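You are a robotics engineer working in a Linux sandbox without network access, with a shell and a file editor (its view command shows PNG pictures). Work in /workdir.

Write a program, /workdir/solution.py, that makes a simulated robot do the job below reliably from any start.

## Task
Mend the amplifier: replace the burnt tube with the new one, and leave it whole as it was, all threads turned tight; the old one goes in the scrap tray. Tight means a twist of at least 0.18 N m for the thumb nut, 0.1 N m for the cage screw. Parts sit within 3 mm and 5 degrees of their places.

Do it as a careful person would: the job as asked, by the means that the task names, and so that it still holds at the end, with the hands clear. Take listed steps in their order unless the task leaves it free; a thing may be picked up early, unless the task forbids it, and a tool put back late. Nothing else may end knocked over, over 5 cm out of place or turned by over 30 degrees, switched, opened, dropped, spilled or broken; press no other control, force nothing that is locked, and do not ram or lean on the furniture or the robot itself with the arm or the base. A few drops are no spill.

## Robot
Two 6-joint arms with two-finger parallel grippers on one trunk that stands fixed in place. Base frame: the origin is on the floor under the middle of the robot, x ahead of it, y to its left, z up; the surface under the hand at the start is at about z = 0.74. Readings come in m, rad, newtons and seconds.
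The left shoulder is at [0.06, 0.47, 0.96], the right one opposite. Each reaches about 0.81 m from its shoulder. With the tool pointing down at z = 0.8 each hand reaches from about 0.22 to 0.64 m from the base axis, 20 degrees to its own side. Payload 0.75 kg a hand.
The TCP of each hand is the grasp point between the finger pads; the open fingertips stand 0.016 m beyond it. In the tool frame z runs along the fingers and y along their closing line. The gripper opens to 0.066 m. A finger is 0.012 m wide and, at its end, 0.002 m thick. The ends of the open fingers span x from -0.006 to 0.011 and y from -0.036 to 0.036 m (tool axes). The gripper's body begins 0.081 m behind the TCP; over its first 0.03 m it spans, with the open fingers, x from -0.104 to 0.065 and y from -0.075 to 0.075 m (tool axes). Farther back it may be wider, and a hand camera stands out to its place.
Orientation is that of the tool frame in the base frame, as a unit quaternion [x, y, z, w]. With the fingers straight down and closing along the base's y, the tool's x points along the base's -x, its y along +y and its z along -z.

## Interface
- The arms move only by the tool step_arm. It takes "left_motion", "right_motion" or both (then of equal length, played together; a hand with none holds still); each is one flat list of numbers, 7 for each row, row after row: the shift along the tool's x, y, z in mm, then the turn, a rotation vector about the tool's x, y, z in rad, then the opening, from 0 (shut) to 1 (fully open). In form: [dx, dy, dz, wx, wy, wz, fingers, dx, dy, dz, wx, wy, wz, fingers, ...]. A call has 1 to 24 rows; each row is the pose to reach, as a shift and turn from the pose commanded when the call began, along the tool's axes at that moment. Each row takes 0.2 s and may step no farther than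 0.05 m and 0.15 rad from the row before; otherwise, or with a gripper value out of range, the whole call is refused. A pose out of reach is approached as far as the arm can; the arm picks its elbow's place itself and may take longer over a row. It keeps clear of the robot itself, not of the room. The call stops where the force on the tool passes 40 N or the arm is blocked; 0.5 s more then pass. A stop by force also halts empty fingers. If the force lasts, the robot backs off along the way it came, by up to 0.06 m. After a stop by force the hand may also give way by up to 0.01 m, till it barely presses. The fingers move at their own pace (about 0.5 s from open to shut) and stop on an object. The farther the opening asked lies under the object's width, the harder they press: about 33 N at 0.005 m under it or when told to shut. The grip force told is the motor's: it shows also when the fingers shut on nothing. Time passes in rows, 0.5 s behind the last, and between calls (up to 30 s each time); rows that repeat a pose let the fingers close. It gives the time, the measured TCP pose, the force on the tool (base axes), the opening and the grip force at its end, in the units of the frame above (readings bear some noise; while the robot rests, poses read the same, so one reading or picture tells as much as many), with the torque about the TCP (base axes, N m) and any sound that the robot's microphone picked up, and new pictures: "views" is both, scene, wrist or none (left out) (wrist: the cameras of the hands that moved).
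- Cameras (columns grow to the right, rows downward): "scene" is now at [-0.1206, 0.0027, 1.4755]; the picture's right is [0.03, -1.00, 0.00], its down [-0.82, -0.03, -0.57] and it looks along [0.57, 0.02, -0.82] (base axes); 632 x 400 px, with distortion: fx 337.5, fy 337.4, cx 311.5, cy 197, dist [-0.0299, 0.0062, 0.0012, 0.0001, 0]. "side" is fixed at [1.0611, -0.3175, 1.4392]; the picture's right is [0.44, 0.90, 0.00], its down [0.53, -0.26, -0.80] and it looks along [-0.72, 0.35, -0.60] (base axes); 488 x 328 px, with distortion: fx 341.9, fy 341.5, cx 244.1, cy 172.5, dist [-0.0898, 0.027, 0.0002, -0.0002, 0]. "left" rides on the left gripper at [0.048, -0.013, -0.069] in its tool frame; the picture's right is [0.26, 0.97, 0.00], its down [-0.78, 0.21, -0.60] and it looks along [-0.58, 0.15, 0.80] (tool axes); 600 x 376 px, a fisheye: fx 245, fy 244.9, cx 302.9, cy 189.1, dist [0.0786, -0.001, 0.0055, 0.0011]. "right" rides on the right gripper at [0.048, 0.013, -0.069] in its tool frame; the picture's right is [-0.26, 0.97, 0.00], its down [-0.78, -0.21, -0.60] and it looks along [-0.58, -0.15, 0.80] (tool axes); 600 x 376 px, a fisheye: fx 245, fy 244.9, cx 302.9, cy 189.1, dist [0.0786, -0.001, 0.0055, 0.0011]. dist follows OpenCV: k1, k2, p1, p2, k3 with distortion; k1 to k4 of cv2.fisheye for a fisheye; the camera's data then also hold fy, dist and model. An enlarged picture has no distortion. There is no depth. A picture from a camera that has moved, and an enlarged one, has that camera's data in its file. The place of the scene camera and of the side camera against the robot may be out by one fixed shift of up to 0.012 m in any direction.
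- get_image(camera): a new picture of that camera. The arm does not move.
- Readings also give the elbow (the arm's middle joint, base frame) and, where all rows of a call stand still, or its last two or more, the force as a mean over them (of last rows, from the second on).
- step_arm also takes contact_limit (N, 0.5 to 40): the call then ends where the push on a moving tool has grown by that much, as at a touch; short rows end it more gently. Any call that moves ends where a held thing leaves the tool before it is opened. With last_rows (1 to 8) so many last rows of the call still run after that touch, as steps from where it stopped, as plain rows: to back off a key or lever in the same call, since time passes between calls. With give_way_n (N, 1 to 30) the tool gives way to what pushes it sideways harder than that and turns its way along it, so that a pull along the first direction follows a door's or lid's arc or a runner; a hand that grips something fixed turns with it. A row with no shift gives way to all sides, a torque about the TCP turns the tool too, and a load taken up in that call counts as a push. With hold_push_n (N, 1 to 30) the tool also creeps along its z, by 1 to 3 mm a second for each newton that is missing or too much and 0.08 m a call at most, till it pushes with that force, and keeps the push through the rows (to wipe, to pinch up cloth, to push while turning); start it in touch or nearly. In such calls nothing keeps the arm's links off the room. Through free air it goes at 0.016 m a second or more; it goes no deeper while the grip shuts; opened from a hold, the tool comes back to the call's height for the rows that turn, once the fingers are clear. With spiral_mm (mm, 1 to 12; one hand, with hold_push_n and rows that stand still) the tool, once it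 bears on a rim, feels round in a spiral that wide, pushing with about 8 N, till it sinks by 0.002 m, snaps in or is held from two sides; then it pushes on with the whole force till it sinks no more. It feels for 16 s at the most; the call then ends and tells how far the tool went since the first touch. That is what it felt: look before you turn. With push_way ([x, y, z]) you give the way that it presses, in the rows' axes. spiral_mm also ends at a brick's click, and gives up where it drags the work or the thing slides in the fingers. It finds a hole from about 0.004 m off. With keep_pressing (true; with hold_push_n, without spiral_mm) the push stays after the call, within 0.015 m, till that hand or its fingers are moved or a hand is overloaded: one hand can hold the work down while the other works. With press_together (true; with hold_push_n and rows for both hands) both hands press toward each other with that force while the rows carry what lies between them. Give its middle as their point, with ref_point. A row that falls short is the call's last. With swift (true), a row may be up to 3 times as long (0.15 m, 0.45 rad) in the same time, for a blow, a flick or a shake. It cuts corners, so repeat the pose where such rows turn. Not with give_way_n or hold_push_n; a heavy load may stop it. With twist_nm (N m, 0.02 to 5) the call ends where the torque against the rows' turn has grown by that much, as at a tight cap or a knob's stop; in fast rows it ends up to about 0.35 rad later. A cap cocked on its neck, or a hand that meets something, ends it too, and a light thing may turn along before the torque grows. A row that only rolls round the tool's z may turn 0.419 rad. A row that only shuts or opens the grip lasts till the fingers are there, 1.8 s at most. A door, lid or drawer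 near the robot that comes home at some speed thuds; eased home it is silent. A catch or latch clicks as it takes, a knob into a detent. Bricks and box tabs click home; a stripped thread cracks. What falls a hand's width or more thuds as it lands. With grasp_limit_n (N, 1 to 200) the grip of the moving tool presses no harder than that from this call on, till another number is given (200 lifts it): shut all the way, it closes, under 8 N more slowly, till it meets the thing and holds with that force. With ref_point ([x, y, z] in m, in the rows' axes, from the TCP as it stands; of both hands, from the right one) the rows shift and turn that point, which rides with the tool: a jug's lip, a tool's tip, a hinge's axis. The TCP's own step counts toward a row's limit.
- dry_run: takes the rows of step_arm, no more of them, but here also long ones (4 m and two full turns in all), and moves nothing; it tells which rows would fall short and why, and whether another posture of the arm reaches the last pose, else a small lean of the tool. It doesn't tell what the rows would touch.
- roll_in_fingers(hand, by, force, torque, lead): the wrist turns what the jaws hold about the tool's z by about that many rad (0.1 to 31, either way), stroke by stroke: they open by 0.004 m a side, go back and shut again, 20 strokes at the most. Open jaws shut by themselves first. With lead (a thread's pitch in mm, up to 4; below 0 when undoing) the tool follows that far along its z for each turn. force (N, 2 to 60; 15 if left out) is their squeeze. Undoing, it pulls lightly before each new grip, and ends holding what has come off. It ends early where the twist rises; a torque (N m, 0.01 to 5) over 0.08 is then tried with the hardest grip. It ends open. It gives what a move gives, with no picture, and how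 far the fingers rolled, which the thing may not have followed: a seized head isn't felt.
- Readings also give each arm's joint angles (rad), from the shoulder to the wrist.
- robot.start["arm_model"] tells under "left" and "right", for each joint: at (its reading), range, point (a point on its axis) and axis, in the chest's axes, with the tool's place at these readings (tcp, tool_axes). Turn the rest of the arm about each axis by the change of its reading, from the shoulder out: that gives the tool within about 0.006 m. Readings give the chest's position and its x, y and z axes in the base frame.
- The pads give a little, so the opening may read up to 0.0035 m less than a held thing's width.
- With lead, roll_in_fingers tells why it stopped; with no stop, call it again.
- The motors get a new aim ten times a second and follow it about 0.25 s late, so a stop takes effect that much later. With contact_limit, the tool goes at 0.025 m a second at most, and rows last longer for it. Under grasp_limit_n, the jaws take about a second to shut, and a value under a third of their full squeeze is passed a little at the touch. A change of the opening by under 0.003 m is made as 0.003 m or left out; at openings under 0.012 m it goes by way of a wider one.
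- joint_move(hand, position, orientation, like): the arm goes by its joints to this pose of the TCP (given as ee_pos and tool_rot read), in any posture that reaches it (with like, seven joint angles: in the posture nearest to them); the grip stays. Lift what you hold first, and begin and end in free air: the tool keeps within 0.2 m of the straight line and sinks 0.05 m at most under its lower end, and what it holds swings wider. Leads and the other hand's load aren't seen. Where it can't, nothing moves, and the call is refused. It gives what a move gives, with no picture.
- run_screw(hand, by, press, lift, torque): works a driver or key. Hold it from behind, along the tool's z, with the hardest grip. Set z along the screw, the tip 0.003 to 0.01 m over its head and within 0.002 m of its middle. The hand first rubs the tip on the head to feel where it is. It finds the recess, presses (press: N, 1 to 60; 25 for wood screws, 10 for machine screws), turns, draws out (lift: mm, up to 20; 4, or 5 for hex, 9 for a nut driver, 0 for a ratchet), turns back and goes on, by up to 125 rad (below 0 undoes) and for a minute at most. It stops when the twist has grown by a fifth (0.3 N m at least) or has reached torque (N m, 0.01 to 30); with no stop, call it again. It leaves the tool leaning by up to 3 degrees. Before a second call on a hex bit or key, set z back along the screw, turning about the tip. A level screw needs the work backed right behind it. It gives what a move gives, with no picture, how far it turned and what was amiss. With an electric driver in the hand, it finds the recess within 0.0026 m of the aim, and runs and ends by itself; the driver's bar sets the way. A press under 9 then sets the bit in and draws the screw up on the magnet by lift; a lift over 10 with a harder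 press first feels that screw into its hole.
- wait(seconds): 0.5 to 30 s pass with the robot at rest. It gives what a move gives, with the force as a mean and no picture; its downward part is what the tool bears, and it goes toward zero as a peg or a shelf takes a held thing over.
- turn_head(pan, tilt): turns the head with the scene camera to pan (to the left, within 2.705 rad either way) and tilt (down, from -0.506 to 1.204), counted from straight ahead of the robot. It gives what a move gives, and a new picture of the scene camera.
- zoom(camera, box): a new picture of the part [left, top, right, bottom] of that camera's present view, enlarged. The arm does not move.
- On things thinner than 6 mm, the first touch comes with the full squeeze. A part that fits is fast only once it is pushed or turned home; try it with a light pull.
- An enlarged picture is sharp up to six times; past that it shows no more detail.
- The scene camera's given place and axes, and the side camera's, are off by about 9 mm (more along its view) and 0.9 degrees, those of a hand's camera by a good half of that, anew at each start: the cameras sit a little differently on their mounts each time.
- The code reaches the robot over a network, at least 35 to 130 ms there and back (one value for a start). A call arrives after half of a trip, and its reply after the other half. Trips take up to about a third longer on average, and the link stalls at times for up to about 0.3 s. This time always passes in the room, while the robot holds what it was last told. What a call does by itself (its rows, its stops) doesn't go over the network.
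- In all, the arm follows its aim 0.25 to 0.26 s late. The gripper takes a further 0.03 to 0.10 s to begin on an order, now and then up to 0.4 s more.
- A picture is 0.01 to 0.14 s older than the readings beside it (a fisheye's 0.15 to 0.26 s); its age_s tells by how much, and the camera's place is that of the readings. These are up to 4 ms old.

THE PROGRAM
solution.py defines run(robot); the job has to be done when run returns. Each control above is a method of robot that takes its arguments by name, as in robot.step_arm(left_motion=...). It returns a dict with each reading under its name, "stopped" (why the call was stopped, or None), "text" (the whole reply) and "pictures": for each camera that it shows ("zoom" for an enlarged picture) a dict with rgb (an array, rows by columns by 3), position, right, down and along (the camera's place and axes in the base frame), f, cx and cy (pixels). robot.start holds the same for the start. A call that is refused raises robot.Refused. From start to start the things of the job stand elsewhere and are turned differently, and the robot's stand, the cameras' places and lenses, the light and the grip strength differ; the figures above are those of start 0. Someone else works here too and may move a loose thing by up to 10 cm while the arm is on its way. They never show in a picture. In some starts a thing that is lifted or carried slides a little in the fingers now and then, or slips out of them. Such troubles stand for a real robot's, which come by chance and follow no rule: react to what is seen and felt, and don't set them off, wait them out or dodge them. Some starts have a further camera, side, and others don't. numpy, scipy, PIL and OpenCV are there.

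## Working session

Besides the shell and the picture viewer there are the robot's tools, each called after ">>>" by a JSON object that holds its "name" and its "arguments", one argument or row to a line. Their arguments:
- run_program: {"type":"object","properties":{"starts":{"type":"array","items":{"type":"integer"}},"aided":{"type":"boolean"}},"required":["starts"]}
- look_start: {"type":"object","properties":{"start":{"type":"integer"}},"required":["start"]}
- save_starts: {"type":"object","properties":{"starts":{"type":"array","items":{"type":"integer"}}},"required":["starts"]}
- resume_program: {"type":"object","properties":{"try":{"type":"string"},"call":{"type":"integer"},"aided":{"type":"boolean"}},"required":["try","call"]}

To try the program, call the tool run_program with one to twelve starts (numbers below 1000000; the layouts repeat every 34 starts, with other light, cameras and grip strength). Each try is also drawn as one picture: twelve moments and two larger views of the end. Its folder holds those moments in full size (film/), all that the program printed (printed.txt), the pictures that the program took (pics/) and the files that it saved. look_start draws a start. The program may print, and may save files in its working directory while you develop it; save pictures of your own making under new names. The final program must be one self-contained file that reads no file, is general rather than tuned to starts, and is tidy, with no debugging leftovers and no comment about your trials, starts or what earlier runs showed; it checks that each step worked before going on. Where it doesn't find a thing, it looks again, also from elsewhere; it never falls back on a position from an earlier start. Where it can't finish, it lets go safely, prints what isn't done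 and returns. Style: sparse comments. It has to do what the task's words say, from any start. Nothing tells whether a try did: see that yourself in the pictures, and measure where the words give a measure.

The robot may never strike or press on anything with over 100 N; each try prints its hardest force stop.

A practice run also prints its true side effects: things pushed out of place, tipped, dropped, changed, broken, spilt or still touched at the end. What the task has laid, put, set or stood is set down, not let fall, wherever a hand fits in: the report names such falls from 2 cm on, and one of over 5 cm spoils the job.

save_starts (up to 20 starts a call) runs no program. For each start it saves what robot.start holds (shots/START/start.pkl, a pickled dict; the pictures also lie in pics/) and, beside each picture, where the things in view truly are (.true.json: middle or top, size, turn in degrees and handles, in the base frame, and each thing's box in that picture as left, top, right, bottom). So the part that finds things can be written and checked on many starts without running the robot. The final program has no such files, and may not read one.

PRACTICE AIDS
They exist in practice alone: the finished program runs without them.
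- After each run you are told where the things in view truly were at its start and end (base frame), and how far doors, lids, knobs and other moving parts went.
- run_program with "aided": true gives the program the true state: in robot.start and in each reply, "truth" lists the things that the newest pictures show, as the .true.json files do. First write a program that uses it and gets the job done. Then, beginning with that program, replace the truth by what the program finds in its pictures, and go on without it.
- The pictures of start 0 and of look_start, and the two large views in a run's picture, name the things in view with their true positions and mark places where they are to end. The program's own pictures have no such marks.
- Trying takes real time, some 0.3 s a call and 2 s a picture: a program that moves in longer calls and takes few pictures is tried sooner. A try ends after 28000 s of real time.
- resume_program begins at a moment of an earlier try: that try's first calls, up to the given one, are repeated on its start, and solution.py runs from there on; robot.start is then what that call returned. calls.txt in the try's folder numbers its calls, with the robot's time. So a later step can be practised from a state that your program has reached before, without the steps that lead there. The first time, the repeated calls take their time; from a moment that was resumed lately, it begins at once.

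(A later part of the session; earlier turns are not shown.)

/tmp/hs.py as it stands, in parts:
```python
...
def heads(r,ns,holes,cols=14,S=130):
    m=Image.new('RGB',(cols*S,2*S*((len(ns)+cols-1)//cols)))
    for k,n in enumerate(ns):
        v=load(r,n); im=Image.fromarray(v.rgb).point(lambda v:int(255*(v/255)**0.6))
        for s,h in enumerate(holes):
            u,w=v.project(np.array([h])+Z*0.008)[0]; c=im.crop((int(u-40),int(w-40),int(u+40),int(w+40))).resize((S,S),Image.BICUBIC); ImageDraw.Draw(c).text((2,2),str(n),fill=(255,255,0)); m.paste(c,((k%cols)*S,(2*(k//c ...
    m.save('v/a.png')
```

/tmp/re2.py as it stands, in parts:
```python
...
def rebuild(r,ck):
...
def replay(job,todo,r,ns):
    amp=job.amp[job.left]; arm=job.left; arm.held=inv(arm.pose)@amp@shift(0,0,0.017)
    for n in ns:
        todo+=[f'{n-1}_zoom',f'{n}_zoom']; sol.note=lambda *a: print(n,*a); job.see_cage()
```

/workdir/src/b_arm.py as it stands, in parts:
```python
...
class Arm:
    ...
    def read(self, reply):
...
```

>>> {"name": "run_program", "arguments": {
  "starts": [661,647,650,646,658,665,684,688,691,694,695,698]
}}

```text
start 661: the program ran to its end; ended at 1487 s after 856 calls; force stops 2, the hardest at 40 N; side effects: none; picture: runs/109_start661/film.png
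truly, at the start (base frame, m): tube retainer bar middle [0.459, 0.134, 0.879], turned -90.0 degrees; tube cage middle [0.459, 0.11, 0.873], turned -90.0 degrees; rectifier tube middle [0.459, 0.044, 0.838], turned -90.0 degrees; tube middle [0.459, 0.098, 0.842], turned -90.0 degrees; tube middle [0.34, -0.2, 0.789], turned -90.0 degrees; thumb nut middle [0.459, 0.134, 0.893], turned -90.0 degrees; cage screw middle [0.459, 0.218, 0.916], turned -90.0 degrees; burnt tube middle [0.459, 0.17, 0.842], turned -90.0 degrees; scrap top [0.525, -0.256, 0.744], turned -147.0 degrees; cross screwdriver middle [0.516, -0.078, 0.755], turned -6.0 degrees; tube power amplifier middle [0.495, 0.11, 0.829], turned -90.0 degrees; scrap tray middle [0.525, -0.256, 0.756], turned -147.0 degrees
truly, at the end (base frame, m): tube retainer bar middle [0.459, 0.134, 0.879], turned -90.0 degrees; tube cage middle [0.459, 0.111, 0.873], turned -90.0 degrees; rectifier tube middle [0.459, 0.044, 0.838], turned -90.0 degrees; tube middle [0.459, 0.098, 0.842], turned -90.0 degrees; tube middle [0.459, 0.17, 0.842], turned -91.0 degrees; thumb nut middle [0.459, 0.134, 0.893], turned -2.0 degrees; cage screw middle [0.459, 0.218, 0.916], turned 41.0 degrees; cage screw middle [0.459, 0.002, 0.916], turned 43.0 degrees; burnt tube middle [0.523, -0.257, 0.76], turned 92.0 degrees; scrap top [0.525, -0.256, 0.744], turned -147.0 degrees; scrap tray middle [0.525, -0.256, 0.756], turned -147.0 degrees; tube power amplifier middle [0.495, 0.11, 0.829], turned -90.0 degrees
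The amplifier is mended.

start 647: the program ran to its end; ended at 1446 s after 763 calls; force stops 1, the hardest at 40 N; side effects: none; picture: runs/109_start647/film.png
truly, at the start (base frame, m): tube retainer bar middle [0.359, -0.016, 0.879], turned -90.0 degrees; tube cage middle [0.359, -0.04, 0.873], turned -90.0 degrees; rectifier tube middle [0.359, -0.106, 0.838], turned -90.0 degrees; tube middle [0.359, -0.052, 0.842], turned -90.0 degrees; tube middle [0.321, -0.388, 0.755], turned -48.0 degrees; thumb nut middle [0.359, -0.016, 0.893], turned -90.0 degrees; cage screw middle [0.359, 0.068, 0.916], turned -90.0 degrees; cage screw middle [0.359, -0.148, 0.916], turned -90.0 degrees; burnt tube middle [0.359, 0.02, 0.842], turned -90.0 degrees; scrap top [0.442, -0.354, 0.744], turned -88.0 degrees; tube power amplifier middle [0.395, -0.04, 0.829], turned -90.0 degrees; scrap tray middle [0.442, -0.354, 0.756], turned -88.0 degrees; cross screwdriver middle [0.432, -0.232, 0.755], turned 10.0 degrees; leaflet middle [0.673, 0.041, 0.873], turned -99.0 degrees
truly, at the end (base frame, m): tube retainer bar middle [0.359, -0.016, 0.879], turned -90.0 degrees; tube cage middle [0.359, -0.039, 0.873], turned -90.0 degrees; rectifier tube middle [0.359, -0.106, 0.838], turned -90.0 degrees; tube middle [0.359, -0.052, 0.842], turned -90.0 degrees; tube middle [0.359, 0.02, 0.842], turned -89.0 degrees; thumb nut middle [0.359, -0.016, 0.893], turned 9.0 degrees; cage screw middle [0.359, 0.068, 0.916], turned -93.0 degrees; cage screw middle [0.359, -0.148, 0.916], turned 61.0 degrees; burnt tube middle [0.434, -0.364, 0.759], turned -95.0 degrees; scrap top [0.442, -0.354, 0.744], turned -88.0 degrees; scrap tray middle [0.442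, -0.354, 0.756], turned -88.0 degrees; cross screwdriver middle [0.432, -0.232, 0.755], turned 10.0 degrees; tube power amplifier middle [0.395, -0.04, 0.829], turned -90.0 degrees
put the cage back: something has slipped out of the left hand
The amplifier is mended.

start 650: the program ran to its end; ended at 1975 s after 1466 calls; force stops 0; side effects: none; picture: runs/109_start650/film.png
truly, at the start (base frame, m): tube retainer bar middle [0.336, 0.172, 0.879], turned -45.0 degrees; tube cage middle [0.353, 0.155, 0.873], turned -45.0 degrees; rectifier tube middle [0.4, 0.108, 0.838], turned -45.0 degrees; tube middle [0.361, 0.146, 0.842], turned -45.0 degrees; tube middle [0.339, 0.005, 0.755], turned 88.0 degrees; thumb nut middle [0.336, 0.172, 0.893], turned -45.0 degrees; cage screw middle [0.276, 0.231, 0.916], turned -45.0 degrees; cage screw middle [0.429, 0.078, 0.916], turned -45.0 degrees; burnt tube middle [0.31, 0.197, 0.842], turned -45.0 degrees; scrap top [0.609, -0.059, 0.744], turned -55.0 degrees; tube power amplifier middle [0.378, 0.18, 0.829], turned -45.0 degrees; leaflet middle [0.655, 0.282, 0.873], turned -35.0 degrees; cross screwdriver middle [0.525, 0.034, 0.755], turned 48.0 degrees; scrap tray middle [0.609, -0.059, 0.756], turned -55.0 degrees
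truly, at the end (base frame, m): tube retainer bar middle [0.337, 0.172, 0.879], turned -45.0 degrees; tube cage middle [0.354, 0.155, 0.873], turned -45.0 degrees; rectifier tube middle [0.4, 0.108, 0.838], turned -45.0 degrees; tube middle [0.361, 0.146, 0.842], turned -45.0 degrees; tube middle [0.31, 0.197, 0.842], turned -47.0 degrees; thumb nut middle [0.336, 0.172, 0.893], turned 49.0 degrees; cage screw middle [0.224, 0.475, 0.744], turned 178.0 degrees; cage screw middle [0.429, 0.078, 0.922], turned 26.0 degrees; burnt tube middle [0.6, -0.068, 0.76], turned 53.0 degrees; scrap top [0.609, -0.059, 0.744], turned -55.0 degrees; tube power amplifier middle [0.378, 0.18, 0.829], turned -45.0 degrees; leaflet middle [0.655, 0.282, 0.873], turned -35.0 degrees
tighten the left cage screw: a cage screw does not stand in its hole
tighten the left cage screw: a cage screw does not stand in its hole
tighten the left cage screw: a cage screw does not stand in its hole
tighten the left cage screw: a cage screw does not stand in its hole
tighten the left cage screw: a cage screw does not stand in its hole
tighten the left cage screw: a cage screw does not stand in its hole
Not done: tighten the left cage screw; tighten the right cage screw

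start 646: the program ran to its end; ended at 1319 s after 744 calls; force stops 0; side effects: none; picture: runs/109_start646/film.png
truly, at the start (base frame, m): tube retainer bar middle [0.409, 0.134, 0.879], turned -90.0 degrees; tube cage middle [0.409, 0.11, 0.873], turned -90.0 degrees; rectifier tube middle [0.409, 0.044, 0.838], turned -90.0 degrees; tube middle [0.409, 0.098, 0.842], turned -90.0 degrees; tube middle [0.317, -0.064, 0.755], turned 11.0 degrees; thumb nut middle [0.409, 0.134, 0.893], turned -90.0 degrees; cage screw middle [0.409, 0.218, 0.916], turned -90.0 degrees; cage screw middle [0.409, 0.002, 0.916], turned -90.0 degrees; burnt tube middle [0.409, 0.17, 0.842], turned -90.0 degrees; scrap top [0.47, -0.274, 0.744], turned -108.0 degrees; tube power amplifier middle [0.445, 0.11, 0.829], turned -90.0 degrees; cross screwdriver middle [0.497, -0.129, 0.755], turned -6.0 degrees; scrap tray middle [0.47, -0.274, 0.756], turned -108.0 degrees; leaflet middle [0.702, 0.244, 0.873], turned -76.0 degrees
truly, at the end (base frame, m): tube retainer bar middle [0.409, 0.134, 0.879], turned -90.0 degrees; tube cage middle [0.409, 0.11, 0.873], turned -90.0 degrees; rectifier tube middle [0.409, 0.044, 0.838], turned -90.0 degrees; tube middle [0.409, 0.098, 0.842], turned -90.0 degrees; tube middle [0.409, 0.17, 0.842], turned -89.0 degrees; thumb nut middle [0.409, 0.134, 0.893], turned -6.0 degrees; cage screw middle [0.409, 0.218, 0.916], turned 30.0 degrees; cage screw middle [0.409, 0.002, 0.916], turned 33.0 degrees; burnt tube middle [0.463, -0.278, 0.759], turned -131.0 degrees; scrap top [0.47, -0.274, 0.744], turned -108.0 degrees; scrap tray middle [0.47, -0.274, 0.756], turned -108.0 degrees; tube power amplifier middle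 [0.445, 0.11, 0.829], turned -90.0 degrees; medium diffuser block middle [0.58, -0.535, 0.778], turned 95.0 degrees; cross screwdriver middle [0.497, -0.129, 0.755], turned -6.0 degrees
The amplifier is mended.

start 658: the program ran to its end; ended at 1455 s after 824 calls; force stops 0; side effects: none; picture: runs/109_start658/film.png
truly, at the start (base frame, m): tube retainer bar middle [0.409, 0.034, 0.879], turned -90.0 degrees; tube cage middle [0.409, 0.01, 0.873], turned -90.0 degrees; rectifier tube middle [0.409, -0.056, 0.838], turned -90.0 degrees; tube middle [0.409, -0.002, 0.842], turned -90.0 degrees; tube middle [0.274, -0.127, 0.755], turned -114.0 degrees; thumb nut middle [0.409, 0.034, 0.893], turned -90.0 degrees; cage screw middle [0.409, 0.118, 0.916], turned -90.0 degrees; cage screw middle [0.409, -0.098, 0.916], turned -90.0 degrees; burnt tube middle [0.409, 0.07, 0.842], turned -90.0 degrees; scrap top [0.507, -0.362, 0.744], turned -111.0 degrees; tube power amplifier middle [0.445, 0.01, 0.829], turned -90.0 degrees; cross screwdriver middle [0.464, -0.204, 0.755], turned 10.0 degrees
truly, at the end (base frame, m): tube retainer bar middle [0.408, 0.034, 0.879], turned -90.0 degrees; tube cage middle [0.409, 0.01, 0.873], turned -90.0 degrees; rectifier tube middle [0.409, -0.056, 0.838], turned -90.0 degrees; tube middle [0.409, -0.002, 0.842], turned -90.0 degrees; tube middle [0.409, 0.07, 0.842], turned -90.0 degrees; thumb nut middle [0.409, 0.034, 0.893], turned -52.0 degrees; cage screw middle [0.409, 0.118, 0.916], turned 1.0 degrees; cage screw middle [0.409, -0.098, 0.916], turned 16.0 degrees; burnt tube middle [0.501, -0.364, 0.76], turned -164.0 degrees; scrap top [0.507, -0.362, 0.744], turned -111.0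 degrees; scrap tray middle [0.507, -0.362, 0.756], turned -111.0 degrees; cross screwdriver middle [0.464, -0.204, 0.755], turned 10.0 degrees
The amplifier is mended.

start 665: the program ran to its end; ended at 1234 s after 693 calls; force stops 0; side effects: none; picture: runs/109_start665/film.png
truly, at the start (base frame, m): tube retainer bar middle [0.409, 0.034, 0.879], turned -90.0 degrees; tube cage middle [0.409, 0.01, 0.873], turned -90.0 degrees; rectifier tube middle [0.409, -0.056, 0.838], turned -90.0 degrees; tube middle [0.409, -0.002, 0.842], turned -90.0 degrees; tube middle [0.358, -0.361, 0.755], turned 5.0 degrees; thumb nut middle [0.409, 0.034, 0.893], turned -90.0 degrees; cage screw middle [0.409, 0.118, 0.916], turned -90.0 degrees; burnt tube middle [0.409, 0.07, 0.842], turned -90.0 degrees; scrap top [0.469, -0.36, 0.744], turned -92.0 degrees; cross screwdriver middle [0.445, -0.214, 0.755], turned 4.0 degrees
truly, at the end (base frame, m): tube retainer bar middle [0.409, 0.034, 0.879], turned -91.0 degrees; tube cage middle [0.409, 0.01, 0.873], turned -90.0 degrees; rectifier tube middle [0.409, -0.056, 0.838], turned -90.0 degrees; tube middle [0.409, -0.002, 0.842], turned -90.0 degrees; tube middle [0.409, 0.07, 0.842], turned -90.0 degrees; thumb nut middle [0.409, 0.034, 0.893], turned 17.0 degrees; cage screw middle [0.409, 0.118, 0.916], turned 39.0 degrees; cage screw middle [0.409, -0.098, 0.916], turned 38.0 degrees; burnt tube middle [0.465, -0.361, 0.76], turned 147.0 degrees; scrap top [0.469, -0.36, 0.744], turned -92.0 degrees; scrap tray middle [0.469, -0.36, 0.756], turned -92.0 degrees; cross screwdriver middle [0.445, -0.214, 0.755], turned 4.0 degrees
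The amplifier is mended.

start 684: the program ran to its end; ended at 1464 s after 852 calls; force stops 0; side effects: none; picture: runs/109_start684/film.png
truly, at the start (base frame, m): tube retainer bar middle [0.336, 0.172, 0.879], turned -45.0 degrees; tube cage middle [0.353, 0.155, 0.873], turned -45.0 degrees; rectifier tube middle [0.4, 0.108, 0.838], turned -45.0 degrees; tube middle [0.361, 0.146, 0.842], turned -45.0 degrees; tube middle [0.339, 0.005, 0.755], turned 88.0 degrees; thumb nut middle [0.336, 0.172, 0.893], turned -45.0 degrees; cage screw middle [0.276, 0.231, 0.916], turned -45.0 degrees; cage screw middle [0.429, 0.078, 0.916], turned -45.0 degrees; burnt tube middle [0.31, 0.197, 0.842], turned -45.0 degrees; scrap top [0.609, -0.059, 0.744], turned -55.0 degrees; tube power amplifier middle [0.378, 0.18, 0.829], turned -45.0 degrees; cross screwdriver middle [0.525, 0.034, 0.755], turned 48.0 degrees; leaflet middle [0.655, 0.282, 0.873], turned -35.0 degrees; scrap tray middle [0.609, -0.059, 0.756], turned -55.0 degrees
truly, at the end (base frame, m): tube retainer bar middle [0.336, 0.172, 0.879], turned -45.0 degrees; tube cage middle [0.353, 0.155, 0.873], turned -45.0 degrees; rectifier tube middle [0.399, 0.108, 0.838], turned -45.0 degrees; tube middle [0.361, 0.146, 0.842], turned -45.0 degrees; tube middle [0.31, 0.197, 0.842], turned -46.0 degrees; thumb nut middle [0.336, 0.172, 0.893], turned 46.0 degrees; cage screw middle [0.276, 0.231, 0.916], turned 70.0 degrees; cage screw middle [0.429, 0.078, 0.916], turned 71.0 degrees; burnt tube middle [0.597, -0.069, 0.759], turned 75.0 degrees; scrap top [0.609, -0.059, 0.744], turned -55.0 degrees; tube power amplifier middle [0.378, 0.18, 0.829], turned -45.0 degrees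; leaflet middle [0.655, 0.282, 0.873], turned -35.0 degrees
put the retainer bar back: the fingers did not get hold
The amplifier is mended.

start 688: the program ran to its end; ended at 1388 s after 823 calls; force stops 0; side effects: none; picture: runs/109_start688/film.png
truly, at the start (base frame, m): tube retainer bar middle [0.409, 0.134, 0.879], turned -90.0 degrees; tube cage middle [0.409, 0.11, 0.873], turned -90.0 degrees; rectifier tube middle [0.409, 0.044, 0.838], turned -90.0 degrees; tube middle [0.409, 0.098, 0.842], turned -90.0 degrees; tube middle [0.345, -0.164, 0.755], turned -1.0 degrees; thumb nut middle [0.409, 0.134, 0.893], turned -90.0 degrees; cage screw middle [0.409, 0.218, 0.916], turned -90.0 degrees; burnt tube middle [0.409, 0.17, 0.842], turned -90.0 degrees; scrap top [0.488, -0.255, 0.744], turned -84.0 degrees; tube power amplifier middle [0.445, 0.11, 0.829], turned -90.0 degrees; cross screwdriver middle [0.44, -0.092, 0.755], turned 3.0 degrees; scrap tray middle [0.488, -0.255, 0.756], turned -84.0 degrees
truly, at the end (base frame, m): tube retainer bar middle [0.409, 0.134, 0.879], turned -90.0 degrees; tube cage middle [0.409, 0.111, 0.873], turned -90.0 degrees; rectifier tube middle [0.409, 0.044, 0.838], turned -90.0 degrees; tube middle [0.409, 0.098, 0.842], turned -90.0 degrees; tube middle [0.409, 0.17, 0.842], turned -90.0 degrees; thumb nut middle [0.409, 0.134, 0.893], turned 0.0 degrees; cage screw middle [0.409, 0.218, 0.916], turned 30.0 degrees; cage screw middle [0.409, 0.002, 0.916], turned 0.0 degrees; burnt tube middle [0.486, -0.256, 0.76], turned 174.0 degrees; scrap top [0.488, -0.255, 0.744], turned -84.0 degrees; scrap tray middle [0.488, -0.255, 0.756], turned -84.0 degrees; tube power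 amplifier middle [0.445, 0.11, 0.829], turned -90.0 degrees; medium diffuser block middle [0.58, -0.535, 0.778], turned 95.0 degrees; cross screwdriver middle [0.44, -0.092, 0.755], turned 3.0 degrees
The amplifier is mended.

start 691: the program ran to its end; ended at 1431 s after 804 calls; force stops 0; side effects: none; picture: runs/109_start691/film.png
truly, at the start (base frame, m): tube retainer bar middle [0.409, -0.016, 0.879], turned -90.0 degrees; tube cage middle [0.409, -0.04, 0.873], turned -90.0 degrees; rectifier tube middle [0.409, -0.106, 0.838], turned -90.0 degrees; tube middle [0.409, -0.052, 0.842], turned -90.0 degrees; tube middle [0.284, -0.078, 0.755], turned 104.0 degrees; thumb nut middle [0.409, -0.016, 0.893], turned -90.0 degrees; cage screw middle [0.409, 0.068, 0.916], turned -90.0 degrees; cage screw middle [0.409, -0.148, 0.916], turned -90.0 degrees; burnt tube middle [0.409, 0.02, 0.842], turned -90.0 degrees; scrap top [0.414, -0.411, 0.744], turned -58.0 degrees; tube power amplifier middle [0.445, -0.04, 0.829], turned -90.0 degrees; cross screwdriver middle [0.46, -0.255, 0.755], turned 0.0 degrees; scrap tray middle [0.414, -0.411, 0.756], turned -58.0 degrees
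truly, at the end (base frame, m): tube retainer bar middle [0.41, -0.017, 0.879], turned -90.0 degrees; tube cage middle [0.409, -0.04, 0.873], turned -90.0 degrees; rectifier tube middle [0.409, -0.106, 0.838], turned -90.0 degrees; tube middle [0.409, -0.052, 0.842], turned -90.0 degrees; tube middle [0.409, 0.02, 0.842], turned -91.0 degrees; thumb nut middle [0.409, -0.016, 0.893], turned -13.0 degrees; cage screw middle [0.409, 0.068, 0.916], turned 38.0 degrees; cage screw middle [0.409, -0.148, 0.916], turned 27.0 degrees; burnt tube middle [0.411, -0.411, 0.76], turned -147.0 degrees; scrap top [0.414, -0.411, 0.744], turned -58.0 degrees; scrap tray middle [0.414, -0.411, 0.756], turned -58.0 degrees; cross screwdriver middle [0.46, -0.255, 0.755], turned 0.0 degrees
put the thumb nut back: the thumb nut has shifted in the fingers
The amplifier is mended.

start 694: the program ran to its end; ended at 1532 s after 815 calls; force stops 0; side effects: none; picture: runs/109_start694/film.png
truly, at the start (base frame, m): tube retainer bar middle [0.459, 0.084, 0.879], turned -90.0 degrees; tube cage middle [0.459, 0.06, 0.873], turned -90.0 degrees; rectifier tube middle [0.459, -0.006, 0.838], turned -90.0 degrees; tube middle [0.459, 0.048, 0.842], turned -90.0 degrees; tube middle [0.388, -0.091, 0.755], turned 53.0 degrees; thumb nut middle [0.459, 0.084, 0.893], turned -90.0 degrees; cage screw middle [0.459, 0.168, 0.916], turned -90.0 degrees; burnt tube middle [0.459, 0.12, 0.842], turned -90.0 degrees; scrap top [0.575, -0.272, 0.744], turned -108.0 degrees; tube power amplifier middle [0.495, 0.06, 0.829], turned -90.0 degrees; cross screwdriver middle [0.529, -0.148, 0.755], turned 0.0 degrees; scrap tray middle [0.575, -0.272, 0.756], turned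 -108.0 degrees; leaflet middle [0.714, 0.128, 0.873], turned -93.0 degrees
truly, at the end (base frame, m): tube retainer bar middle [0.458, 0.085, 0.879], turned -91.0 degrees; tube cage middle [0.459, 0.06, 0.873], turned -90.0 degrees; rectifier tube middle [0.459, -0.006, 0.838], turned -90.0 degrees; tube middle [0.459, 0.048, 0.842], turned -90.0 degrees; tube middle [0.459, 0.12, 0.842], turned -92.0 degrees; thumb nut middle [0.459, 0.084, 0.893], turned 1.0 degrees; cage screw middle [0.459, 0.168, 0.916], turned 39.0 degrees; cage screw middle [0.459, -0.048, 0.916], turned 14.0 degrees; burnt tube middle [0.57, -0.272, 0.76], turned 114.0 degrees; scrap top [0.575, -0.272, 0.744], turned -108.0 degrees; scrap tray middle [0.575, -0.272, 0.756], turned -108.0 degrees; cross screwdriver middle [0.529, -0.148, 0.755], turned 0.0 degrees
The amplifier is mended.

start 695: the program ran to its end; ended at 1354 s after 772 calls; force stops 0; side effects: none; picture: runs/109_start695/film.png
truly, at the start (base frame, m): tube retainer bar middle [0.459, 0.134, 0.879], turned -90.0 degrees; tube cage middle [0.459, 0.11, 0.873], turned -90.0 degrees; rectifier tube middle [0.459, 0.044, 0.838], turned -90.0 degrees; tube middle [0.459, 0.098, 0.842], turned -90.0 degrees; tube middle [0.34, -0.2, 0.789], turned -90.0 degrees; thumb nut middle [0.459, 0.134, 0.893], turned -90.0 degrees; cage screw middle [0.459, 0.218, 0.916], turned -90.0 degrees; cage screw middle [0.459, 0.002, 0.916], turned -90.0 degrees; burnt tube middle [0.459, 0.17, 0.842], turned -90.0 degrees; scrap top [0.524, -0.257, 0.744], turned -147.0 degrees; cross screwdriver middle [0.516, -0.078, 0.755], turned -6.0 degrees; scrap tray middle [0.524, -0.257, 0.756], turned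 -147.0 degrees; tube power amplifier middle [0.495, 0.11, 0.829], turned -90.0 degrees
truly, at the end (base frame, m): tube retainer bar middle [0.458, 0.135, 0.879], turned -90.0 degrees; tube cage middle [0.459, 0.11, 0.873], turned -90.0 degrees; rectifier tube middle [0.459, 0.044, 0.838], turned -90.0 degrees; tube middle [0.459, 0.098, 0.842], turned -90.0 degrees; tube middle [0.459, 0.17, 0.842], turned -90.0 degrees; thumb nut middle [0.459, 0.134, 0.893], turned 0.0 degrees; cage screw middle [0.459, 0.218, 0.916], turned 32.0 degrees; cage screw middle [0.459, 0.002, 0.916], turned 34.0 degrees; burnt tube middle [0.522, -0.256, 0.76], turned 129.0 degrees; scrap top [0.524, -0.257, 0.744], turned -147.0 degrees; scrap tray middle [0.524, -0.257, 0.756], turned -147.0 degrees; tube power amplifier middle [0.495, 0.11, 0.829], turned -90.0 degrees
The amplifier is mended.

start 698: the program ran to its end; ended at 1330 s after 737 calls; force stops 0; side effects: none; picture: runs/109_start698/film.png
truly, at the start (base frame, m): tube retainer bar middle [0.359, -0.016, 0.879], turned -90.0 degrees; tube cage middle [0.359, -0.04, 0.873], turned -90.0 degrees; rectifier tube middle [0.359, -0.106, 0.838], turned -90.0 degrees; tube middle [0.359, -0.052, 0.842], turned -90.0 degrees; tube middle [0.336, -0.348, 0.755], turned 165.0 degrees; thumb nut middle [0.359, -0.016, 0.893], turned -90.0 degrees; cage screw middle [0.359, 0.068, 0.916], turned -90.0 degrees; cage screw middle [0.359, -0.148, 0.916], turned -90.0 degrees; burnt tube middle [0.359, 0.02, 0.842], turned -90.0 degrees; scrap top [0.47, -0.396, 0.744], turned -77.0 degrees; tube power amplifier middle [0.395, -0.04, 0.829], turned -90.0 degrees; cross screwdriver middle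 [0.418, -0.268, 0.755], turned -4.0 degrees; scrap tray middle [0.47, -0.396, 0.756], turned -77.0 degrees
truly, at the end (base frame, m): tube retainer bar middle [0.36, -0.017, 0.879], turned -90.0 degrees; tube cage middle [0.359, -0.04, 0.873], turned -90.0 degrees; rectifier tube middle [0.359, -0.106, 0.838], turned -90.0 degrees; tube middle [0.359, -0.052, 0.842], turned -90.0 degrees; tube middle [0.359, 0.02, 0.842], turned -90.0 degrees; thumb nut middle [0.359, -0.016, 0.893], turned -17.0 degrees; cage screw middle [0.359, 0.068, 0.916], turned 38.0 degrees; cage screw middle [0.359, -0.148, 0.916], turned 25.0 degrees; burnt tube middle [0.467, -0.397, 0.76], turned 146.0 degrees; scrap top [0.47, -0.396, 0.744], turned -77.0 degrees; cross screwdriver middle [0.418, -0.268, 0.755], turned -4.0 degrees; scrap tray middle [0.47, -0.396, 0.756], turned -77.0 degrees; tube power amplifier middle [0.395, -0.04, 0.829], turned -90.0 degrees
The amplifier is mended.
```

View /workdir/runs/109_start650/film.png

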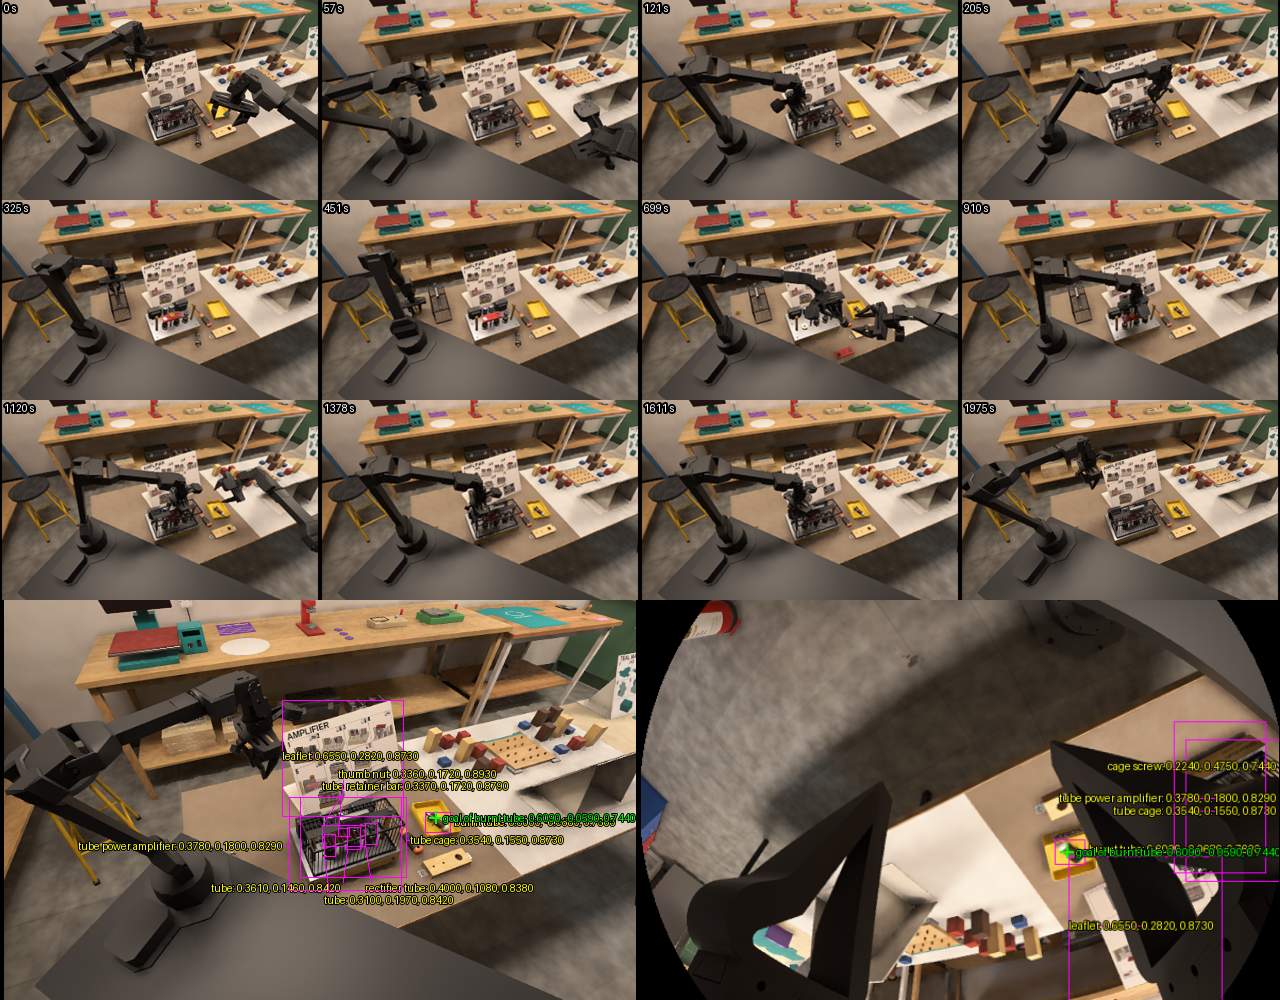

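```bash
cd /workdir; cat /tmp/hs.py; cat /tmp/re2.py; ls runs/109_start650/pics/*.png | wc -l; ls runs/109_start650/pics/*.png | sed 's/.*\///;s/.png//' | tr '\n' ' ' | cut -c1-2600
```

```text
exec(open('/workdir/dev/ck.py').read())
import sys,json
from PIL import Image, ImageDraw
def load(r,n):
    j=json.load(open(f'runs/{r}/pics/{n:03d}_zoom.json')); j['rgb']=np.array(Image.open(f'runs/{r}/pics/{n:03d}_zoom.png').convert('RGB')); return View(j)
def heads(r,ns,holes,cols=14,S=130):
    m=Image.new('RGB',(cols*S,2*S*((len(ns)+cols-1)//cols)))
    for k,n in enumerate(ns):
        v=load(r,n); im=Image.fromarray(v.rgb).point(lambda v:int(255*(v/255)**0.6))
        for s,h in enumerate(holes):
            u,w=v.project(np.array([h])+Z*0.008)[0]; c=im.crop((int(u-40),int(w-40),int(u+40),int(w+40))).resize((S,S),Image.BICUBIC); ImageDraw.Draw(c).text((2,2),str(n),fill=(255,255,0)); m.paste(c,((k%cols)*S,(2*(k//cols)+s)*S))
    m.save('v/a.png')
exec(open('/tmp/hs.py').read())
np.set_printoptions(linewidth=200,suppress=True,precision=1)
def pic(r,name,arm=None):
    j=json.load(open(f'runs/{r}/pics/{name}.json')); j['rgb']=np.array(Image.open(f'runs/{r}/pics/{name}.png').convert('RGB'))
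    if arm is not None:
        arm.q=arm.chain.guess(View(j).told@inv(arm.eye)); arm.width=0.066
    return View(j,arm)
def rebuild(r,ck):
    job=loadck(_g.glob(f'runs/{ck}/ck_*_cal.pkl')[0]); cell=job.cell
    names=sorted(os.path.basename(f)[:-4] for f in _g.glob(f'runs/{r}/pics/0??_*.png'))
    for a in cell.arms: a.errors=np.zeros(12)
    zooms=[n for n in names if 'zoom' in n][:3]
    views=[pic(r,n,job.left if 'left' in n else job.right) for n in names if '000'<n[:3]<zooms[0][:3]]
    for v in views: v.tube=None
    job.views = {arm: [view for view in views if view.owner is arm] for arm in cell.arms}
    masks = {arm: sol.own_parts(own) for arm, own in job.views.items()}
    sol.fit_errors(cell.arms, views, sol.pair_up(views, [sol.features(view, masks[view.owner]) for view in views]))
    job.rest=lambda arm:None; todo=list(zooms)
    job.end_view=lambda cage: pic(r,todo.pop(0),job.right).without(job.end_error)
    job.front_view=lambda cage: pic(r,todo.pop(0)).without(job.head_error)
    job.find_amp()
    return job,todo
def replay(job,todo,r,ns):
    amp=job.amp[job.left]; arm=job.left; arm.held=inv(arm.pose)@amp@shift(0,0,0.017)
    for n in ns:
        todo+=[f'{n-1}_zoom',f'{n}_zoom']; sol.note=lambda *a: print(n,*a); job.see_cage()
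307
000_left 000_right 000_scene 000_side 006_left 007_right 009_left 011_right 013_left 014_right 017_left 018_right 020_left 021_right 024_left 025_right 027_left 028_right 032_left 033_right 036_left 037_right 039_left 040_right 043_left 044_right 046_left 047_right 050_left 051_right 053_left 054_right 059_zoom 062_zoom 063_zoom 070_zoom 072_zoom 074_zoom 1023_zoom 1025_zoom 1027_zoom 1034_zoom 1036_zoom 1038_zoom 1062_zoom 1064_zoom 1066_zoom 1091_zoom 1093_zoom 1095_zoom 1119_zoom 1121_zoom 1123_zoom 1148_zoom 1150_zoom 1152_zoom 1159_zoom 1161_zoom 1163_zoom 117_zoom 1187_zoom 1189_zoom 1191_zoom 120_zoom 1216_zoom 1218_zoom 1220_zoom 122_zoom 1244_zoom 1246_zoom 1248_zoom 126_zoom 1272_zoom 1274_zoom 1276_zoom 1283_zoom 1285_zoom 1288_zoom 128_zoom 1312_zoom 1314_zoom 1316_zoom 131_zoom 1340_zoom 1342_zoom 1344_zoom 1369_zoom 1371_zoom 1373_zoom 1397_zoom 1399_zoom 1401_zoom 1408_zoom 1410_zoom 1412_zoom 1436_zoom 1438_zoom 1440_zoom 1465_zoom 1467_zoom 1469_zoom 1493_zoom 1495_zoom 1497_zoom 1521_zoom 1523_zoom 1525_zoom 174_zoom 177_zoom 179_zoom 187_zoom 203_zoom 208_zoom 210_zoom 212_zoom 251_zoom 270_zoom 277_zoom 295_left 297_left 299_left 312_zoom 314_zoom 324_right 332_right 337_zoom 342_right 344_right 346_right 347_zoom 365_zoom 367_zoom 369_zoom 378_zoom 380_zoom 382_zoom 384_zoom 386_zoom 388_zoom 393_zoom 395_zoom 404_zoom 406_zoom 408_zoom 416_zoom 418_zoom 420_zoom 422_zoom 424_zoom 427_zoom 440_zoom 443_zoom 448_left 450_left 452_left 461_zoom 464_zoom 470_zoom 479_left 481_left 483_left 491_zoom 494_zoom 499_zoom 559_zoom 561_zoom 563_zoom 566_zoom 570_left 572_left 574_left 585_zoom 589_zoom 590_zoom 593_zoom 594_zoom 596_zoom 597_zoom 599_zoom 600_zoom 603_zoom 604_zoom 606_zoom 607_zoom 610_zoom 611_zoom 613_zoom 614_zoom 617_zoom 618_zoom 620_zoom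 621_zoom 625_zoom 626_zoom 628_zoom 629_zoom 631_zoom 632_zoom 636_zoom 637_zoom 639_zoom 640_zoom 643_zoom 644_zoom 646_zoom 647_zoom 649_zoom 650_zoom 652_zoom 653_zoom 655_zoom 656_zoom 660_zoom 661_zoom 663_zoom 664_zoom 668_zoom 669_zoom 671_zoom 672_zoom 675_zoom 676_zoom 678_zoom 679_zoom 681_zoom 682_zoom 684_zoom 685_zoom 689_zoom 690_zoom 692_zoom 693_zoom 697_zoom 698_zoom 700_zoom 701_zoom 704_zoom 705_zoom 707_zoom 708_zoom 710_zoom 711_zoom 713_zoom 714_zoom 716_zoom 717_zoom 721_zoom 722_zoom 725_zoom 726_zoom 728_zoom 729_zoom 731_zoom 732_zoom 736_zoom 737_zoom 739_zoom 740_zoom 742_zoom 743_zoom 745_zoom 746_zoom 750_zoom 751_zoom 753_zoom 754_zoom 756_zoom 757_zoom 759_zoom 760_zoom 762_zoom 763_zoom 765_zoom 766_zoom 768_zoom 769_zoom 771_zoom 772_zoom 775_zoom 776_z
```

```bash
cd /workdir && cat > /tmp/t3.py <<'EOF'
exec(open('/tmp/re2.py').read())
r='109_start650'
nums=sorted(int(os.path.basename(f).split('_')[0]) for f in _g.glob(f'runs/{r}/pics/*_zoom.png'))
fr=[n for n in nums if n>585 and n-1 in nums]
print(len(fr),fr)
job,todo=rebuild(r,'103_start650')
pickle.dump((job.holes,fr),open('/tmp/h650.pkl','wb'))
heads(r,fr[:70],job.holes,cols=14,S=100)
replay(job,todo,r,fr[:46])
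EOF
rm -f v/a.png; python /tmp/t3.py 2>&1 | sed 's/[][,]//g; s/  */ /g' | cut -c1-420
```

```text
54 590 594 597 600 604 607 611 614 618 621 626 629 632 637 640 644 647 650 653 656 661 664 669 672 676 679 682 685 690 693 698 701 705 708 711 714 717 722 726 729 732 737 740 743 746 751 754 757 760 763 766 769 772 776
590 heads 1.63 -1.2 -5.3 35.0 0.8 -4.1 34.2 0. -0.3 -0.1 frame 0.1 -4.8 0.1 -4.8
594 heads 1.64 -0.3 0.9 15.9 1.7 0.4 17.3 0.1 0.4 0.4 frame 0.9 1.4 0.9 -0.3
597 heads 1.66 -0.2 1.0 11.0 1.6 0.2 12.9 0.2 0.5 0.4 frame 1.0 1.3 1.0 -0.4
600 heads 1.64 0.0 0.7 8.4 1.3 0.5 9.7 0.1 0.3 0.4 frame 1.0 1.7 1.0 -0.2
604 heads 1.66 1.0 0.5 16.2 2.1 -0.5 16.5 -0. 0.2 0.6 frame 0.9 2.0 0.9 -0.5
607 heads 1.65 1.4 0.6 11.9 2.4 -0.6 12.6 -0.1 0.3 0.6 frame 1.2 2.0 1.2 -0.7
611 heads 1.65 -0.0 2.3 14.9 1.0 0.4 16.3 0.2 0.3 0.7 frame -0.2 3.6 -0.2 0.6
614 heads 1.65 -0.0 2.5 10.2 0.7 0.6 11.3 0.1 0.3 0.7 frame -0.4 3.7 -0.4 0.6
618 heads 1.66 2.0 1.8 14.8 2.2 1.1 16.0 0.3 0.2 0.5 frame 0.9 3.3 1.0 1.3
621 heads 1.65 2.1 2.4 10.4 2.0 1.4 11.8 0.4 0.2 0.5 frame 0.7 3.6 0.8 1.6
626 heads 1.65 1.0 1.9 15.2 1.1 1.0 16.5 0.3 0.2 0.4 frame -0.3 3.1 -0.3 1.2
629 heads 1.66 0.2 1.5 10.4 0.4 1.2 11.5 0.2 0.2 0.3 frame -1.0 3.0 -1.0 1.4
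632 heads 1.49 -0.6 2.2 8.1 3.2 5.1 7.5 -0. -0.2 0.2 frame -1.4 2.6 -1.4 1.4
637 heads 1.65 0.5 1.5 14.7 0.8 0.1 16.6 0.4 0.3 0.5 frame -0.7 2.7 -0.7 0.4
640 heads 1.65 1.2 1.5 10.5 1.5 0.1 12.3 0.4 0.2 0.6 frame 0.1 2.8 0.1 0.4
644 heads 1.65 0.5 1.7 15.3 1.3 0.6 17.2 0.4 0.3 0.4 frame -0.2 3.1 -0.2 1.5
647 heads 1.65 0.6 2.2 10.0 1.0 0.8 11.9 0.4 0.3 0.3 frame -0.6 3.1 -0.6 1.5
650 heads 1.64 0.9 3.0 8.8 -0.0 0.2 8.8 -0. 0. 0.4 frame -0.5 3.0 -0.5 1.0
653 heads 1.65 1.0 3.5 6.7 0.0 -0.1 6.0 0.3 -0.5 0.5 frame -0.3 2.9 -0.2 0.6
656 heads 1.65 0.4 1.8 6.6 0.0 0.1 5.5 0.2 -0.6 0.3 frame -0.2 1.8 -0.2 0.4
661 heads 1.63 0.2 3.1 14.5 -0.1 1.1 16.2 0.1 0.5 0.6 frame -0.3 4.6 -0.3 2.1
664 heads 1.64 0.5 3.9 10.2 -0.1 1.5 12.1 0.2 0.5 0.6 frame -0.5 4.8 -0.5 2.3
669 heads 1.65 0.7 2.9 14.5 -0.1 1.8 15.5 0.1 0.3 0.4 frame -0.4 4.1 -0.4 2.3
672 heads 1.65 1.8 2.6 10.4 1.1 2.1 11.0 0.1 0.2 0.2 frame 0.6 3.8 0.7 2.6
676 heads 1.65 1.0 1.9 14.2 0.7 1.2 15.6 0.3 0.3 0.2 frame -0.4 3.0 -0.3 1.8
679 heads 1.67 0.3 1.8 9.9 0.6 1.5 11.3 0.1 0.4 0.1 frame -0.4 2.6 -0.4 1.9
682 heads 1.69 0.7 3.1 7.8 -0.4 2.0 8.6 0.2 0.1 0.2 frame 0.4 3.0 0.4 2.0
685 heads 1.7 0.7 2.9 6.8 0.1 3.1 6.0 0.2 -0.5 0. frame 0.3 2.0 0.3 1.6
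690 heads 1.65 -1.6 1.8 14.7 -1.4 0.7 15.2 0.3 -0.1 0.3 frame -1.3 3.1 -1.3 1.6
693 heads 1.66 -1.1 1.3 11.6 -0.9 0.6 11.7 0.1 -0. 0.3 frame -0.5 2.9 -0.4 1.6
698 heads 1.65 -0.5 1.1 14.1 -0.5 0.5 15.5 0.2 0.3 0.3 frame -0.0 2.8 -0.0 1.3
701 heads 1.63 -0.8 1.9 9.3 -0.7 0.6 11.0 0.4 0.2 0.2 frame -0.6 2.7 -0.5 1.6
705 heads 1.65 1.9 1.3 15.4 1.0 0.9 15.7 -0. 0.2 0.3 frame 0.9 3.0 0.9 1.7
708 heads 1.65 1.7 1.9 9.9 0.8 1.0 10.6 0. 0.2 0.2 frame 0.4 3.0 0.4 2.0
711 heads 1.68 2.1 3.1 8.3 0.2 0.2 6.6 -0.2 -0.4 0.5 frame 1.1 3.0 1.1 0.7
714 heads 1.65 1.7 3.3 7.1 0.1 0.0 4.6 -0.1 -0.9 0.5 frame 1.0 2.5 1.0 0.3
717 heads 1.64 1.1 2.6 6.7 0.1 0.0 4.1 -0.1 -0.9 0.4 frame 1.0 2.0 1.0 0.3
722 heads 1.66 -1.3 0.6 17.1 -0.7 2.9 17.8 0.4 -0.1 -0.6 frame -0.5 1.9 -0.4 3.8
726 heads 1.64 -0.4 0.6 14.3 0.3 0.9 15.5 0.1 0.3 0. frame 0.6 1.9 0.7 1.6
729 heads 1.65 -0.3 1.3 9.9 0.1 1.6 11.4 0.2 0.4 0. frame 0.8 2.9 0.8 2.5
732 heads 1.61 -0.3 2.4 8.7 0.8 3.0 8.1 -0.1 -0.2 0. frame 0.7 2.9 0.7 2.5
737 heads 1.64 0.6 1.4 14.9 1.2 0.9 15.6 0.1 0.2 0.2 frame 1.3 2.9 1.3 1.9
740 heads 1.66 0.6 1.9 9.6 1.8 1.4 10.7 0.3 0.1 0.1 frame 1.8 3.1 1.8 2.4
743 heads 1.69 0.4 2.4 8.6 1.2 2.7 7.9 -0. -0.2 0. frame 1.6 2.8 1.6 2.3
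746 heads 1.69 -0.2 3.6 7.2 1.1 3.2 5.9 0.2 -0.7 0.2 frame 1.0 3.0 1.1 2.0
751 heads 1.65 0.5 2.3 14.3 1.1 0.5 14.7 0.3 -0.1 0.5 frame 1.4 3.6 1.4 1.4
```

```bash
cd /workdir && sed -n '/def find_amp/,/def thread_of/p' src/g_job.py; grep -n "posts_shape" runs/103_start650/log.txt runs/103_start646/log.txt | cut -c1-170
```

```text
    def find_amp(self):
        amp, merit = find_cage(self.views[self.left] + self.views[self.right], STRAP)
        if merit < 0.04:
            for arm in self.cell.arms:
                self.survey(arm)
            raise Trouble('the amplifier is not in sight')
        for arm in self.cell.arms:
            views = facing(self.views[arm], amp[:3, 3], 6)
            self.amp[arm] = fit(cage_shape, amp, views, (6, 6, 5), (0, 0, 2), 0.7)[0] if len(views) > 1 else amp
            self.tables[arm] = Table(self.views[arm], self.amp[arm])
        self.leaflet = find_leaflet(self.views.values(), amp)
        self.note_seat()

    def follow_amp(self):
        """If the bare posts show that the amplifier has been nudged since the first look, move all that is known of it along."""
        self.clear_hands()
        amp = self.amp[self.left]
        view, (before, clear) = self.front_view(amp), self.posts or (amp, 0.0)
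        fits = [fit(posts_shape, before, [view], (reach, reach, 0), (0, 0, reach / 3), 0.4) for reach in (2, 6, 15)]
        seen, merit = fits[int(np.argmax([merit - 0.02 * k for k, (_, merit) in enumerate(fits)]))]
        move = seen @ inv(before)
        note('posts', round(merit, 2), ((apply(move, self.holes) - self.holes)[:, :2] * 1000).round(2).tolist())
        if self.posts is None:
            self.posts = seen, merit
        elif merit > 0.7 * clear and norm(apply(move, self.holes) - self.holes).max() > 0.7 * MM:
            self.posts, self.deck, self.holes = (seen, clear), move @ self.deck, apply(move, self.holes)
            self.amp, self.tight = ({key: move @ pose for key, pose in known.items()} for known in (self.amp, self.tight))
            self.homes = {part: (move @ pose, *more) for part, (pose, *more) in self.homes.items()}
            for thread in self.threads.values():
                thread.seat = apply(move, thread.seat)

    def look_round(self, arm, shape, guess, top, radius):
        """Find a round part from above, from sides that cancel the camera's own error."""
        point, views = apply(guess, Z * top * MM), []
        for roll in arm.three_rolls():
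            hover = arm.over(point + Z * 0.022, roll)
            if views:
                arm.roll(roll, hold=1)
            elif norm((hover - arm.pose)[:2, 3]) < 0.02:
                arm.go(arm.rolled(hover, arm.q[5]))
                arm.roll(roll, hold=1)
            else:
                arm.travel(hover, HIGH, hold=2)
            views.append(self.cell.zoom(arm, point, radius + 6 * MM))
        pose, merit = sight(shape, guess, views, 6, top)
        return pose if merit > (0.36 if shape is screw_shape else 0.2) else None

    # ------------------------------------------------------------ screws

    def thread_of(self, post):
runs/103_start650/log.txt:1253:# fit1054 posts_shape v=1 at [348.2 152.  919.2] moved [-0.7 -0.3  0. ] [0.  0.  0.2] merit 0.73
runs/103_start650/log.txt:1254:# fit1055 posts_shape v=1 at [348.1 152.  919.2] moved [-0.8 -0.4  0. ] [0.  0.  0.2] merit 0.73
runs/103_start650/log.txt:1255:# fit1056 posts_shape v=1 at [348.1 151.9 919.2] moved [-0.8 -0.4  0. ] [0.  0.  0.3] merit 0.73
runs/103_start650/log.txt:1335:# fit1064 posts_shape v=1 at [348.2 152.  919.2] moved [0. 0. 0.] [0. 0. 0.] merit 0.73
runs/103_start650/log.txt:1336:# fit1065 posts_shape v=1 at [348.2 152.  919.2] moved [-0.1 -0.   0. ] [0. 0. 0.] merit 0.73
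runs/103_start650/log.txt:1337:# fit1066 posts_shape v=1 at [348.2 152.  919.2] moved [0. 0. 0.] [0. 0. 0.] merit 0.73
runs/103_start650/log.txt:1429:# fit1081 posts_shape v=1 at [348.2 152.  919.2] moved [0. 0. 0.] [0. 0. 0.] merit 0.72
runs/103_start650/log.txt:1430:# fit1082 posts_shape v=1 at [348.2 152.  919.2] moved [0. 0. 0.] [0. 0. 0.] merit 0.72
runs/103_start650/log.txt:1431:# fit1083 posts_shape v=1 at [348.2 152.  919.2] moved [0. 0. 0.] [0. 0. 0.] merit 0.72
runs/103_start650/log.txt:1743:# fit1279 posts_shape v=1 at [348.1 152.  919.2] moved [-0.1 -0.1  0. ] [0.  0.  0.1] merit 0.73
runs/103_start650/log.txt:1744:# fit1280 posts_shape v=1 at [348.1 152.  919.2] moved [-0.1 -0.1  0. ] [0. 0. 0.] merit 0.73
runs/103_start650/log.txt:1745:# fit1281 posts_shape v=1 at [348.1 152.  919.2] moved [-0.1 -0.1  0. ] [0. 0. 0.] merit 0.73
runs/103_start650/log.txt:2015:# fit1330 posts_shape v=1 at [347.9 152.  919.2] moved [-0.3  0.   0. ] [ 0.  0. -0.] merit 0.73
runs/103_start650/log.txt:2016:# fit1331 posts_shape v=1 at [347.9 152.2 919.2] moved [-0.3  0.1  0. ] [0. 0. 0.] merit 0.73
runs/103_start650/log.txt:2017:# fit1332 posts_shape v=1 at [347.9 152.1 919.2] moved [-0.3  0.1  0. ] [ 0.  0. -0.] merit 0.73
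runs/103_start646/log.txt:1270:# fit1054 posts_shape v=1 at [407.2 109.5 919.1] moved [-0.9 -0.2  0. ] [ 0.   0.  -0.1] merit 0.76
runs/103_start646/log.txt:1271:# fit1055 posts_shape v=1 at [407.  109.6 919.1] moved [-1.1 -0.2  0. ] [ 0.   0.  -0.1] merit 0.76
runs/103_start646/log.txt:1272:# fit1056 posts_shape v=1 at [407.  109.6 919.1] moved [-1.1 -0.2  0. ] [ 0.   0.  -0.2] merit 0.76
runs/103_start646/log.txt:1411:# fit1064 posts_shape v=1 at [407.  109.5 919.1] moved [-0.1 -0.   0. ] [ 0.   0.  -0.1] merit 0.76
runs/103_start646/log.txt:1412:# fit1065 posts_shape v=1 at [407.  109.5 919.1] moved [-0.2 -0.   0. ] [ 0.   0.  -0.1] merit 0.76
runs/103_start646/log.txt:1413:# fit1066 posts_shape v=1 at [407.  109.5 919.1] moved [-0.2  0.   0. ] [ 0.   0.  -0.1] merit 0.76
runs/103_start646/log.txt:1508:# fit1081 posts_shape v=1 at [407.  109.6 919.1] moved [-0.2  0.1  0. ] [ 0.  0. -0.] merit 0.76
runs/103_start646/log.txt:1509:# fit1082 posts_shape v=1 at [407.  109.6 919.1] moved [-0.1  0.1  0. ] [ 0.   0.  -0.1] merit 0.76
runs/103_start646/log.txt:1510:# fit1083 posts_shape v=1 at [407.  109.6 919.1] moved [-0.2  0.1  0. ] [ 0.  0. -0.] merit 0.76
runs/103_start646/log.txt:1729:# fit1225 posts_shape v=1 at [407.  109.6 919.1] moved [-0.2  0.   0. ] [ 0.   0.  -0.1] merit 0.75
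runs/103_start646/log.txt:1730:# fit1226 posts_shape v=1 at [406.9 109.6 919.1] moved [-0.3  0.   0. ] [ 0.   0.  -0.1] merit 0.76
runs/103_start646/log.txt:1731:# fit1227 posts_shape v=1 at [406.8 109.6 919.1] moved [-0.3  0.   0. ] [ 0.   0.  -0.1] merit 0.75
runs/103_start646/log.txt:1913:# fit1256 posts_shape v=1 at [407.  109.6 919.1] moved [-0.1  0.   0. ] [ 0.   0.  -0.1] merit 0.76
runs/103_start646/log.txt:1914:# fit1257 posts_shape v=1 at [407.  109.6 919.1] moved [-0.2  0.   0. ] [ 0.   0.  -0.1] merit 0.76
runs/103_start646/log.txt:1915:# fit1258 posts_shape v=1 at [406.9 109.6 919.1] moved [-0.3  0.1  0. ] [ 0.   0.  -0.1] merit 0.75
```

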